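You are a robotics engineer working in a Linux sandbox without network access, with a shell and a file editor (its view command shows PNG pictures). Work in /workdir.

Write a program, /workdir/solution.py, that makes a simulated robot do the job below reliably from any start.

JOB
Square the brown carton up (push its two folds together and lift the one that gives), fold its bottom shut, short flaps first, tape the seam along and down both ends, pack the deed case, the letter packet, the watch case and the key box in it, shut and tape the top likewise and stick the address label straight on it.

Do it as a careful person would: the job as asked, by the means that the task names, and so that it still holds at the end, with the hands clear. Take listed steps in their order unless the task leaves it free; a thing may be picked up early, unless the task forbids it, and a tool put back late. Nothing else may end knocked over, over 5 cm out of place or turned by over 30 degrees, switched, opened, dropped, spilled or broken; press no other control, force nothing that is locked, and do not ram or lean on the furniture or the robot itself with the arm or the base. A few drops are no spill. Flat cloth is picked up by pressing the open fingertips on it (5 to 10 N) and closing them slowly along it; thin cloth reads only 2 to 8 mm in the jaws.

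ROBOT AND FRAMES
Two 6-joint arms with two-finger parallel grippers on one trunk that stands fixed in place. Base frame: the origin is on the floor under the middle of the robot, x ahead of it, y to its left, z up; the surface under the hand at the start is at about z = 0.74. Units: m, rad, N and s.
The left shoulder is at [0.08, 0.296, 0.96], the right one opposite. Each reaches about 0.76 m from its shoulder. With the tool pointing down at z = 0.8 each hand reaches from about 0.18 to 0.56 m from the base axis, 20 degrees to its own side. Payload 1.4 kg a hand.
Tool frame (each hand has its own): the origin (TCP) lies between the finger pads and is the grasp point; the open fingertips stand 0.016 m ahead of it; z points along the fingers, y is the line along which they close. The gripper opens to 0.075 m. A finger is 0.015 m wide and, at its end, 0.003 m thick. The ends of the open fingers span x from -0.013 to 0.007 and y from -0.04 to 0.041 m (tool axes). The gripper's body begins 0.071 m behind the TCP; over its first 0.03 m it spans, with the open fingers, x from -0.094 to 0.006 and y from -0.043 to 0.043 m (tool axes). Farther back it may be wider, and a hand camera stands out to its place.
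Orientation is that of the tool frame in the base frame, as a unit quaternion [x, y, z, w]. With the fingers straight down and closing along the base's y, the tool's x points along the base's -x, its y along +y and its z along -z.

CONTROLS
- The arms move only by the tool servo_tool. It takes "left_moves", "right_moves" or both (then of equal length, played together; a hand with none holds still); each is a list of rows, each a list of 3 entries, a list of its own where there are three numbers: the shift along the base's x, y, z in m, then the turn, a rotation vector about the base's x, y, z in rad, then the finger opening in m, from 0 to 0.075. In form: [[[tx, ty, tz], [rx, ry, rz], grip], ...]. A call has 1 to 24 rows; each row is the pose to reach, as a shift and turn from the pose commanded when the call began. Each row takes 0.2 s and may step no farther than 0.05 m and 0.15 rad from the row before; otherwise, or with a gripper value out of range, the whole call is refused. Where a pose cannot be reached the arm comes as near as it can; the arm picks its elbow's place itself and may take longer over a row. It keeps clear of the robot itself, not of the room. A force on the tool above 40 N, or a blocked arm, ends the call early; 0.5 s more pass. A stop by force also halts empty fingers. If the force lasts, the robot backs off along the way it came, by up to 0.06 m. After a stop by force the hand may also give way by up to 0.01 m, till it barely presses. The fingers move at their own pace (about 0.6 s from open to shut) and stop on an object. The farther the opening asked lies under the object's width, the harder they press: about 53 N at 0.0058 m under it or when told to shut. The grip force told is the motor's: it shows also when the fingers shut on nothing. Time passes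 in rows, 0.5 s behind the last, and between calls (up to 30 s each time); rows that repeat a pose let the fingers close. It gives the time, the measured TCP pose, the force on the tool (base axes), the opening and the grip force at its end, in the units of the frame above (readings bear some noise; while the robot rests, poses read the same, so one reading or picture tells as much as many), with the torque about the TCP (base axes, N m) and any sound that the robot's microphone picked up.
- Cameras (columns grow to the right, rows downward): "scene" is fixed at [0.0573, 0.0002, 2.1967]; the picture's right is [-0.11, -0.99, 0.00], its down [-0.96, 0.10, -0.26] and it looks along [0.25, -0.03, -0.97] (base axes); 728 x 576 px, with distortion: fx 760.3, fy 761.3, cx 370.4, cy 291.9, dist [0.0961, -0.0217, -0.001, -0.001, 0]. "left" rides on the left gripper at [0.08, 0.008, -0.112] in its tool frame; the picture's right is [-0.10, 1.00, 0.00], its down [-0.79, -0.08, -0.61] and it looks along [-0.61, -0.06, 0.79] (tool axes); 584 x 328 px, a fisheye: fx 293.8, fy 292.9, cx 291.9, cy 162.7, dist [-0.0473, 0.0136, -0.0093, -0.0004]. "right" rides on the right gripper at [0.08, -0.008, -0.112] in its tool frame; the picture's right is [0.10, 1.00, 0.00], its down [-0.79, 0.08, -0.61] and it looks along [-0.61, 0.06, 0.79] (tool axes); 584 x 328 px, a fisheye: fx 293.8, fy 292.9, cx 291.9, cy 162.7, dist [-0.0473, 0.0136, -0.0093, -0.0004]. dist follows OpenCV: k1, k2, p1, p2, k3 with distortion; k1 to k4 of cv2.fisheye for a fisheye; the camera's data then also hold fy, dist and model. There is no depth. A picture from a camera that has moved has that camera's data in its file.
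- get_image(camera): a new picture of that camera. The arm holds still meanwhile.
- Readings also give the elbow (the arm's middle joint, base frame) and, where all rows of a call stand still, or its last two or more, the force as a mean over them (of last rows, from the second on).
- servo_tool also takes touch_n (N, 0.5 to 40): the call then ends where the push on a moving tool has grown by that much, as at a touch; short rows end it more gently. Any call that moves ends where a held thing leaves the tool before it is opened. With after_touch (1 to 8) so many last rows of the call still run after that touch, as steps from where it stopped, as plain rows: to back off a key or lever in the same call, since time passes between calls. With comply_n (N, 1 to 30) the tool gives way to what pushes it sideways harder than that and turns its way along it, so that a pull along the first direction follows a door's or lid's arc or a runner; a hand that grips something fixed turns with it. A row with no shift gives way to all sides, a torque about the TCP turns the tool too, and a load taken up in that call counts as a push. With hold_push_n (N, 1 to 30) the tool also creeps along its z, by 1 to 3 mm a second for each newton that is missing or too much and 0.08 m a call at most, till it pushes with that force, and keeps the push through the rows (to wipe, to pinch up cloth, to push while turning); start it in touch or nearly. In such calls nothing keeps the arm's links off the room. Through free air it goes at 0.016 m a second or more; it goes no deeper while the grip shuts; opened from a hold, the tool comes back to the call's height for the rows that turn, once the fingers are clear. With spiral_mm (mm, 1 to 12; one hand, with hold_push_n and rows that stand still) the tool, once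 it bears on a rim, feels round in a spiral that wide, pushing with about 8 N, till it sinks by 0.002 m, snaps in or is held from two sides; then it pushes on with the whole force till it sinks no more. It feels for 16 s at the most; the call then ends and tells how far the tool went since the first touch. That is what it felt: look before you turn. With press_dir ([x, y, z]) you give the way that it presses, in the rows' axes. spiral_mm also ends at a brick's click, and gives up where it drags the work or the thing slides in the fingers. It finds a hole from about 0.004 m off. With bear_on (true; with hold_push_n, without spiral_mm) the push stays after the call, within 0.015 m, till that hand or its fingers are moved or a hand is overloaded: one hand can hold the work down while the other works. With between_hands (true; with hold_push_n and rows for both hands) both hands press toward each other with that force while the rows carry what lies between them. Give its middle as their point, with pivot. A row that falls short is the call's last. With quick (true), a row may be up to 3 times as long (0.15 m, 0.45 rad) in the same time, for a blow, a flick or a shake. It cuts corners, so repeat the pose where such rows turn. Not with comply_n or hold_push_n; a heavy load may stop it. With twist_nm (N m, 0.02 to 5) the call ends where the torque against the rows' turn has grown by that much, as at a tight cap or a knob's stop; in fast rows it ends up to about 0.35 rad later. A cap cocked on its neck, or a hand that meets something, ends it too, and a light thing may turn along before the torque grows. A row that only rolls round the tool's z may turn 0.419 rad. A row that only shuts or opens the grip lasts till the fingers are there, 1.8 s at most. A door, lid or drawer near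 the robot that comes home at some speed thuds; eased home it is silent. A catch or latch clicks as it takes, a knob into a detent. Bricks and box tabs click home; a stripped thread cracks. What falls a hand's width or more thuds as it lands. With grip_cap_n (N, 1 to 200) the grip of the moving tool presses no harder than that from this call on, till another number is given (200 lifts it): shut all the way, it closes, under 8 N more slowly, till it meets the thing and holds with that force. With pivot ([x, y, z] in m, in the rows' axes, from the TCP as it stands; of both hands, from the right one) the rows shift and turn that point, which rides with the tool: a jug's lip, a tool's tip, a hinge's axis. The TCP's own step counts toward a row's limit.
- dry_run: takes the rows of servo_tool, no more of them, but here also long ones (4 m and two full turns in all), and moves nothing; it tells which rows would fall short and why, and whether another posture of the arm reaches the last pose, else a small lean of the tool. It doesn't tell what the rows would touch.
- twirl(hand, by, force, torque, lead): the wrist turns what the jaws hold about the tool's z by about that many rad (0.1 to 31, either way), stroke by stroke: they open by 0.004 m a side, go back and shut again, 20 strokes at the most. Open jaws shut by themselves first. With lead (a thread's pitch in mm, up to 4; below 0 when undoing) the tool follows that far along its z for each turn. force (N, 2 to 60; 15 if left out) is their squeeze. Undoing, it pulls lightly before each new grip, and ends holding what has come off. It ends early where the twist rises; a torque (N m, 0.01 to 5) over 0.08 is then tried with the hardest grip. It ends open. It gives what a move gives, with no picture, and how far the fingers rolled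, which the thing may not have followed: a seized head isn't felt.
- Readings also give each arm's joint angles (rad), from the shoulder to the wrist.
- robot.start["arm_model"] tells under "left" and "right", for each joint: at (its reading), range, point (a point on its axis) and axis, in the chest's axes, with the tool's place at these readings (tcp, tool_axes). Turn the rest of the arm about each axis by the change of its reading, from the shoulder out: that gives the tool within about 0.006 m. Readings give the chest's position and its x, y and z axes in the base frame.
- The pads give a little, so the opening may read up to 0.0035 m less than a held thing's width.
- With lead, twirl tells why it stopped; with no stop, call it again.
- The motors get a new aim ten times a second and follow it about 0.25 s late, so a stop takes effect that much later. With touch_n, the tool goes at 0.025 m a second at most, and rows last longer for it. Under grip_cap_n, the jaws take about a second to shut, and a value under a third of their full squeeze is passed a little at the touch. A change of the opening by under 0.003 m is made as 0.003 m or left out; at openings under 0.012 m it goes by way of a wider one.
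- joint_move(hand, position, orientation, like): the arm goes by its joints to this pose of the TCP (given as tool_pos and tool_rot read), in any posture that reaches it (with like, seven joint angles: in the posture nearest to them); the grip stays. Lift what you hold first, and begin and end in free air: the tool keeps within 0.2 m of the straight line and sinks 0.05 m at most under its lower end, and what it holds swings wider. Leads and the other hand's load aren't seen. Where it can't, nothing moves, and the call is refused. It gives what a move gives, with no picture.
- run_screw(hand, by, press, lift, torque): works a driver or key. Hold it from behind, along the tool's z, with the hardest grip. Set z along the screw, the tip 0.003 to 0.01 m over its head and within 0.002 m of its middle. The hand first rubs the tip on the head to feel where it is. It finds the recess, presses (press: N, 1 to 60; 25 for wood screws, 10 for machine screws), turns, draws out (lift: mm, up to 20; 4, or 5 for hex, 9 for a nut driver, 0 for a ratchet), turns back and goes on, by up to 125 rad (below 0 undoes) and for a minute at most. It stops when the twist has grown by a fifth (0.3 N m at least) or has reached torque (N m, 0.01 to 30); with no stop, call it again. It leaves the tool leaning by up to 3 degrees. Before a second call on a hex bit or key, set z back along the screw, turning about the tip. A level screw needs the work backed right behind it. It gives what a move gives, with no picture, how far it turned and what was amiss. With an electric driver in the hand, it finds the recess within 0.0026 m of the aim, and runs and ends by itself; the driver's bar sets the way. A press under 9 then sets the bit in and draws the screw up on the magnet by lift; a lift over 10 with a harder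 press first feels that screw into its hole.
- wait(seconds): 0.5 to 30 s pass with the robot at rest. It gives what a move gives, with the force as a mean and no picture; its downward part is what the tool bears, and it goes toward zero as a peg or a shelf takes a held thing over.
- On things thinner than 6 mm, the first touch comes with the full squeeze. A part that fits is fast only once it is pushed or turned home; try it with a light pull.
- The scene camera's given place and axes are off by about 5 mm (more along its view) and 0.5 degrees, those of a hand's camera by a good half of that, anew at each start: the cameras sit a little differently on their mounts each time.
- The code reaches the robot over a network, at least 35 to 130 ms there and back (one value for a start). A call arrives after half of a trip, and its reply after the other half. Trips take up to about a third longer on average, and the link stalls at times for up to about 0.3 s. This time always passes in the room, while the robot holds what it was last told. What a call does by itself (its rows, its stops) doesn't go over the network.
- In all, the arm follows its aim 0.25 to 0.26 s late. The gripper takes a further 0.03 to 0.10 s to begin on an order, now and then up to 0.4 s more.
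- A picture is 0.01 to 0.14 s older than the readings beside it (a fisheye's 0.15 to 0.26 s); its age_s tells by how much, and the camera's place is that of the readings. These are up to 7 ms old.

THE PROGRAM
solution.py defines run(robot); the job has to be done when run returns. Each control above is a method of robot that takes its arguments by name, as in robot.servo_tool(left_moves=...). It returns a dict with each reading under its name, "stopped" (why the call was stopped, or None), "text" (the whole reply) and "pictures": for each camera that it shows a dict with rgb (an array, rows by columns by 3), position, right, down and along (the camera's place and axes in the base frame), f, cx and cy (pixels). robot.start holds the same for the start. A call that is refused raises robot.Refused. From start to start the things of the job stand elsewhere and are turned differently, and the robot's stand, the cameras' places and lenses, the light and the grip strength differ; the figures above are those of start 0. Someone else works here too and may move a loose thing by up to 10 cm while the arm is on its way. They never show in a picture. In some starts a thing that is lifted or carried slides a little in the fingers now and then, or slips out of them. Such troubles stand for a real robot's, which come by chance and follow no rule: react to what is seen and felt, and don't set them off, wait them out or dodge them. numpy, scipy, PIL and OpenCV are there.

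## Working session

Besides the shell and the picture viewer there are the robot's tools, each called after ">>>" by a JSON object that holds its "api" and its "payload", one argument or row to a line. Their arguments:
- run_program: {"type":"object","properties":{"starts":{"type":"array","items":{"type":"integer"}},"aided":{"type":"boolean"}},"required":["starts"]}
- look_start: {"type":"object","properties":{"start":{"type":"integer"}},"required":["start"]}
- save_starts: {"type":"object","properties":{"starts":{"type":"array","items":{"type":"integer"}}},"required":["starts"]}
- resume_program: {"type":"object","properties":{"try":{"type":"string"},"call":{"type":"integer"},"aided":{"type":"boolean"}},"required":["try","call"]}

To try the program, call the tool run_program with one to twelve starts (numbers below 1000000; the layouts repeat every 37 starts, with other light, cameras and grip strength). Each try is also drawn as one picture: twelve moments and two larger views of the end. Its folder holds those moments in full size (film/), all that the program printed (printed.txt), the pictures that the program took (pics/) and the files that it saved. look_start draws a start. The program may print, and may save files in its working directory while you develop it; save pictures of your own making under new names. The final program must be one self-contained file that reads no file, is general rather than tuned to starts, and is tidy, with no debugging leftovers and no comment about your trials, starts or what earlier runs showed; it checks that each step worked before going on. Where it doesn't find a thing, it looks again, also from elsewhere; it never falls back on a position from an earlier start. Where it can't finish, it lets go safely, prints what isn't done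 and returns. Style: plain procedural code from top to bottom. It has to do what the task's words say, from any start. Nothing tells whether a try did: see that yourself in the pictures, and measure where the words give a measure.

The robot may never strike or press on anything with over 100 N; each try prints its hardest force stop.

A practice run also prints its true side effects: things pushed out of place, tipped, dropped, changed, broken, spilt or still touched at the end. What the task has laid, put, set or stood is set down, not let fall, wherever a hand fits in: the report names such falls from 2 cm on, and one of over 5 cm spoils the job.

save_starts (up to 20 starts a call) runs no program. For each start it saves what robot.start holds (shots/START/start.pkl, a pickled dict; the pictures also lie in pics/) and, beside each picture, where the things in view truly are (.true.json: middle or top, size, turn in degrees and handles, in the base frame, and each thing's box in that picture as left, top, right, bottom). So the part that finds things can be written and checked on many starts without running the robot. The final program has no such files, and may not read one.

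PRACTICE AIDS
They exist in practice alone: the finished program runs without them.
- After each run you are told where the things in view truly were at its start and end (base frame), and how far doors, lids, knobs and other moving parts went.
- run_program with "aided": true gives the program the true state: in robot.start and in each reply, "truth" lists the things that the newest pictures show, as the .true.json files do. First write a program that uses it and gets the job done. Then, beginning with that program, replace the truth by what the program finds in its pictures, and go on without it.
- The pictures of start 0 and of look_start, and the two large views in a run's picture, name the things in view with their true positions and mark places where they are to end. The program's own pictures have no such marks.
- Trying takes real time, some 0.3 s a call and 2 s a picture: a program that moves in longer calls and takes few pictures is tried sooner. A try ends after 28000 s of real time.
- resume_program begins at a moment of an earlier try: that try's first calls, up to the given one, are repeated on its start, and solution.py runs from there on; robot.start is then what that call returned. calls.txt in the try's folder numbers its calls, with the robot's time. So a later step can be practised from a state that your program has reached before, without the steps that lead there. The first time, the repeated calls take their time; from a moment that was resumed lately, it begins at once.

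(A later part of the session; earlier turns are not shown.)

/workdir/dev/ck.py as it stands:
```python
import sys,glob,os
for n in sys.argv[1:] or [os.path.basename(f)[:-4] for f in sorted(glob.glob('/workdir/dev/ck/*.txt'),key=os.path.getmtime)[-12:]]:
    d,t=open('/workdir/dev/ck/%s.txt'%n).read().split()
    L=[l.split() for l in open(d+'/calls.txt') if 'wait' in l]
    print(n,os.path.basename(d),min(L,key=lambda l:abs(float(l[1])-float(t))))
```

```bash
cd /workdir; cat dev/src/a_core.py
```

```text
"""Squares up the brown carton, tapes its bottom, packs it, tapes its top and labels it."""
import itertools
import re
from functools import partial

import cv2
import numpy as np
from scipy.spatial.transform import Rotation
from scipy.stats import siegelslopes

HANDS = ("left", "right")
SIDE = {"left": 1, "right": -1}
X, Y, Z = np.eye(3)
DOWN = np.diag([-1.0, 1.0, -1.0])
TABLE = 0.74
OPEN = 0.075
TIP = np.array([-0.003, 0.0, 0.016])
GRIPPY = 0.67  # Fingertips that lean farther from upright than this find little hold.

JOINT_LOW = np.array([-2.583, -1.536, 0.35, -1.536, 0.035, -2.059])
JOINT_HIGH = np.array([3.019, 2.059, 3.054, 1.536, 3.107, 2.059])
STIFFNESS = np.array([290.0, 290.0, 290.0, 12.0, 13.5, 10.0])
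MOUNTING_PLATE = (np.array([0.05, 0.0, 0.861]), np.eye(3), np.array([0.121, 0.425, 0.031]))

STATE = {}
ARM = {}
THINGS = {}


class Trouble(Exception):
    """A step did not work."""


class Slip(Trouble):
    """A thing has left the fingers."""


# ---------------------------------------------------------------- geometry

def unit(v):
    v = np.asarray(v, float)
    return v / np.linalg.norm(v, axis=-1, keepdims=True)


def rot(vector):
    return cv2.Rodrigues(np.asarray(vector, float))[0]


def rotvec(matrix):
    return Rotation.from_matrix(matrix).as_rotvec()


def yawed(angle):
    return rot([0, 0, angle])


def wrap(angle, period=2 * np.pi):
    return (angle + period / 2) % period - period / 2


def axes_from(z, x):
    """Axes with this z, and with x as near to the given one as may be."""
    z = unit(z)
    x = unit(x - z * np.dot(x, z))
    return np.column_stack([x, np.cross(z, x), z])


def apart(one, other):
    """How much two spots (x, y, turn) differ, in metres."""
    return np.linalg.norm((one - other) * [1, 1, 0.15])


def box_corners(half):
    return np.array([[i, j, k] for i in (-1, 1) for j in (-1, 1) for k in (-1, 1)]) * half


def box_gap(centres, radii, box):
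    """How far some balls stay from a box (middle, axes, half sizes)."""
    out = np.abs((centres - box[0]) @ box[1]) - box[2]
    return (np.linalg.norm(np.maximum(out, 0), axis=1) + np.minimum(out.max(1), 0) - radii).min()


# ---------------------------------------------------------------- the arms' build

def chain(hand, q):
    """Tool position, tool axes, and a point on and the axis of each joint."""
    s = SIDE[hand]
    axes = np.array([[0, 0, -s], Y, Y, Y, [-s, 0, 0], Y], float)
    links = np.array([[0.06, 0.3 * s, 0.92], [0.02, 0, 0.04], [0, 0, 0.264], [-0.06, 0, 0.245], [0, 0, 0.074],
                      [0, 0, 0]])
    place, turn, points = np.zeros(3), np.eye(3), np.zeros((6, 3))
    for i in range(6):
        place = points[i] = place + turn @ links[i]
        turn = turn @ rot(axes[i] * q[i])
        axes[i] = turn @ axes[i]
    return place + turn @ [0.044, -0.1663 * s, 0], turn @ [[1, 0, 0], [0, 0, -s], [0, s, 0]], points, axes


def joints_for(hand, pose):
    """The joint angles that give a tool pose; None where it is too far off."""
    s = SIDE[hand]
    wrist = pose[0] - pose[1] @ [0.044, 0, 0.1663] - [0.06, 0.3 * s, 0.96]
    swing = np.arctan2(wrist[1], wrist[0])
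    local = yawed(-swing) @ pose[1]
    pitch = np.arctan2(local[0, 2], local[2, 2]) % (2 * np.pi)
    out = np.hypot(wrist[0], wrist[1]) - 0.02 - 0.074 * np.sin(pitch)
    up = wrist[2] - 0.074 * np.cos(pitch)
    upper, lower = 0.264, np.hypot(0.06, 0.245)
    cosine = (out ** 2 + up ** 2 - upper ** 2 - lower ** 2) / (2 * upper * lower)
    if abs(cosine) > 1:
        return None
    bend = np.arccos(cosine)
    shoulder = np.arctan2(out, up) - np.arctan2(lower * np.sin(bend), upper + lower * cosine)
    elbow = bend + np.arctan2(0.06, 0.245)
    return np.array([-s * swing, shoulder, elbow, wrap(pitch - shoulder - elbow),
                     np.arccos(np.clip(-s * local[1, 2], -1, 1)), np.arctan2(-s * local[1, 0], local[1, 1])])


def reach_margin(hand, pose):
    """How many radians the joints stay from their ends."""
    q = joints_for(hand, pose)
    return -1.0 if q is None else min((q - JOINT_LOW).min(), (JOINT_HIGH - q).min())


def heading_of(hand, point):
    """The direction from an arm's foot to a point."""
    return np.arctan2(point[1] - 0.3 * SIDE[hand], point[0] - 0.06)


def hand_balls(opening):
    """Balls (x, y, z, radius) round fingers, gripper and camera; the first six are the fingers' ends."""
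    half = opening / 2
    finger = [(-0.003, half + 0.002, 0.009, 0.007), (-0.008, half + 0.004, -0.008, 0.012),
              (-0.018, half + 0.006, -0.028, 0.018), (-0.012, half + 0.01, -0.055, 0.018),
              (-0.044, half + 0.01, -0.052, 0.02), (-0.076, half + 0.01, -0.058, 0.018),
              (-0.012, 0.025, -0.086, 0.022), (-0.044, 0.025, -0.086, 0.022), (-0.076, 0.025, -0.086, 0.022)]
    balls = [(x, s * y, z, r) for x, y, z, r in finger for s in (-1, 1)]
    balls += [(-0.044, 0, z, 0.034) for z in (-0.115, -0.14, -0.166)]
    return np.array(balls + [(0.04, 0, -0.115, 0.018), (0.085, 0, -0.122, 0.03)])


def arm_balls(hand, pose, opening):
    """Centres and radii of balls round the hand, what it holds, the wrist and the arm."""
    balls = np.vstack([hand_balls(opening), ARM[hand]["held balls"]])
    centres, radii = pose[0] + balls[:, :3] @ pose[1].T, balls[:, 3]
    q = joints_for(hand, pose)
    if q is None:
        return centres, radii
    _, _, points, axes = chain(hand, q)
    motor = points[4] + np.outer([0.03, 0.068], axes[4] * SIDE[hand])
    links = [np.linspace(points[1], points[2], 5)[1:4], np.linspace(points[2], points[3], 6)]
    return np.vstack([centres, motor, *links]), np.r_[radii, 0.04, 0.04, [0.045] * 3, 0.05, [0.04] * 4, 0.045]


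def arms_gap(one, other):
    return (np.linalg.norm(one[0][:, None] - other[0], axis=2) - one[1][:, None] - other[1]).min()


def joint_torques(hand, q, loads):
    """What outer forces (point in the tool's frame, force) do at the joints."""
    place, turn, points, axes = chain(hand, q)
    return sum(((axes * np.cross(place + turn @ at - points, force)).sum(1) for at, force in loads), np.zeros(6))


# ---------------------------------------------------------------- moving
# A pose is (position, axes) or (position, axes, push): where the tool truly is to be, and with
# what force it is to bear on the work there. The soft joints are commanded beyond it to match.

def read_joints(hand):
    return np.array(STATE["reply"][hand + "_joint angles"])[[0, 1, 3, 4, 5, 6]]


def read_pose(hand):
    reply = STATE["reply"]
    return np.array(reply[hand + "_tool_pos"], float), Rotation.from_quat(reply[hand + "_tool_rot"]).as_matrix()


def true_pose(hand):
    place, turn, _, _ = chain(hand, read_joints(hand) + ARM[hand]["offset"])
    return place + ARM[hand]["shift"], turn


def opening_of(hand):
    return STATE["reply"][hand + "_gripper_width"]


def begin(robot):
    STATE.update({"robot": robot, "reply": robot.start, "table": {}, "table edges": np.array([[0.15, -0.85], [1.1, 0.85]])})
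    STATE["scene eye"] = np.array(robot.get_image(camera="scene")["pictures"]["scene"]["position"])
    THINGS.clear()
    for hand in HANDS:
        ARM[hand] = {"sent": read_pose(hand), "aim": read_pose(hand), "opening": min(OPEN, opening_of(hand)),
                     "offset": np.zeros(6), "shift": np.zeros(3), "mount": np.zeros(6), "felt": 0.0}
        carry_nothing(hand)


def carry_nothing(hand):
    ARM[hand].update({"good": None, "weight": [], "point": TIP, "held balls": np.zeros((0, 4))})


def command_for(hand, pose):
    arm = ARM[hand]
    q = joints_for(hand, (pose[0] - arm["shift"], pose[1]))
    if q is None:
        raise Trouble("a place is out of the %s arm's reach" % hand)
    loads = arm["weight"] + [(arm["point"], -np.asarray(push, float)) for push in pose[2:]]
    q = q - arm["offset"] - joint_torques(hand, q, loads) / STIFFNESS
    return chain(hand, np.clip(q, JOINT_LOW + 0.01, JOINT_HIGH - 0.01))[:2]


def between(a, b, count):
    """Poses in even steps from a (left out) to b."""
    turn = rotvec(b[1] @ a[1].T)
    pushes = [np.asarray(pose[2], float) if len(pose) > 2 else np.zeros(3) for pose in (a, b)]
    return [(a[0] + (b[0] - a[0]) * t, rot(turn * t) @ a[1], pushes[0] + (pushes[1] - pushes[0]) * t)
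            for t in np.arange(1, count + 1) / count]


def steps_between(a, b, step, turn):
    return max(1, int(np.ceil(max(np.linalg.norm(b[0] - a[0]) / step, np.linalg.norm(rotvec(b[1] @ a[1].T)) / turn))))


def send(rows, options):
    """One call of the servo with rows (position, axes, opening). Tells how many of them are done."""
    moves, count = {}, len(next(iter(rows.values())))
    for hand in rows:
        place, axes = ARM[hand]["sent"]
        moves[hand + "_moves"] = [[(row[0] - place).tolist(), rotvec(row[1] @ axes.T).tolist(), float(row[2])] for row in rows[hand]]
    reply = STATE["reply"] = STATE["robot"].servo_tool(**moves, **options)
    STATE["tape heard"] = STATE.get("tape heard") or "heard: rip" in reply["text"]
    short = [hand for hand in rows if re.search(r"%s hand out of reach.*\b%d\b[ :]" % (hand, count), reply["text"])]
    stop = re.search(r"row (\d+) \((left|right)", reply["stopped"] or "")
    count = int(stop[1]) if stop else count
    for hand in rows:
        ARM[hand].update(sent=rows[hand][count - 1][:2], opening=rows[hand][count - 1][2], aim=true_pose(hand))
    for hand in HANDS if reply["stopped"] else short:
        ARM[hand]["sent"] = read_pose(hand)
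    if stop and "left the tool" in reply["stopped"]:
        if ARM[stop[2]]["opening"] < 0.002:
            raise Slip("a thing has slipped out of the %s hand" % stop[2])
        return count - 1
    if reply["stopped"] or short:
        raise Trouble(reply["stopped"] or "the %s arm fell short" % short[0])
    return count


def play(paths, jaws=(), **options):
    """Runs lists of poses, one list a hand, side by side, while the jaws named go evenly to new openings."""
    rows, last = {hand: [] for hand in paths}, {hand: ARM[hand]["sent"] for hand in paths}
    for i in range(max(map(len, paths.values()))):
        ahead = {hand: command_for(hand, path[min(i, len(path) - 1)]) for hand, path in paths.items()}
        count = max(steps_between(last[hand], ahead[hand], 0.048, 0.147) for hand in paths)
        for hand in paths:
            rows[hand] += between(last[hand], ahead[hand], count)
        last = ahead
    for hand, poses in rows.items():
        openings = np.linspace(ARM[hand]["opening"], dict(jaws).get(hand, ARM[hand]["opening"]), len(poses) + 1)[1:]
        rows[hand] = [(*pose[:2], opening) for pose, opening in zip(poses, openings)]
    while any(rows.values()):
        lead = max(steps_between(ARM[hand]["sent"], rest[0], 0.0481, 0.1471) for hand, rest in rows.items())
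        rows = {hand: [(*pose[:2], rest[0][2]) for pose in between(ARM[hand]["sent"], rest[0][:2], lead)] + rest[1:]
                for hand, rest in rows.items()}
        total = max(map(len, rows.values()))
        done = send({hand: rest[:int(np.ceil(total / np.ceil(total / 24)))] for hand, rest in rows.items()}, options)
        rows = {hand: rest[done:] for hand, rest in rows.items()}
    for hand, path in paths.items():
        ARM[hand]["aim"] = path[-1]


def lines(ways, step, turn):
    paths, last = {hand: [] for hand in ways}, {hand: ARM[hand]["aim"] for hand in ways}
    for i in range(max(map(len, ways.values()))):
        ahead = {hand: way[min(i, len(way) - 1)] for hand, way in ways.items()}
        count = max(steps_between(last[hand], ahead[hand], step, turn) for hand in ways)
        for hand in ways:
            paths[hand] += between(last[hand], ahead[hand], count)
        last = ahead
    return paths


def move(ways, step=0.03, turn=0.12, **options):
    """Goes in straight lines through the given poses, the hands in step."""
    play(lines(ways, step, turn), **options)


def together(poses):
    return {hand: [both[hand] for both in poses] for hand in poses[0]}


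def shifted(pose, by, push=(0, 0, 0)):
    return pose[0] + by, pose[1], np.asarray(push, float)


def tip_pose(point, axes, push=(0, 0, 0)):
    """The tool pose that has the fingertips at a point."""
    return point - axes @ TIP, axes, np.asarray(push, float)


def set_opening(hands, opening, **options):
    for hand in hands:
        ARM[hand]["opening"] = opening
    play({hand: [ARM[hand]["aim"]] for hand in hands}, **options)


def pause(seconds=0.5):
    STATE["reply"] = STATE["robot"].wait(seconds=seconds)
```

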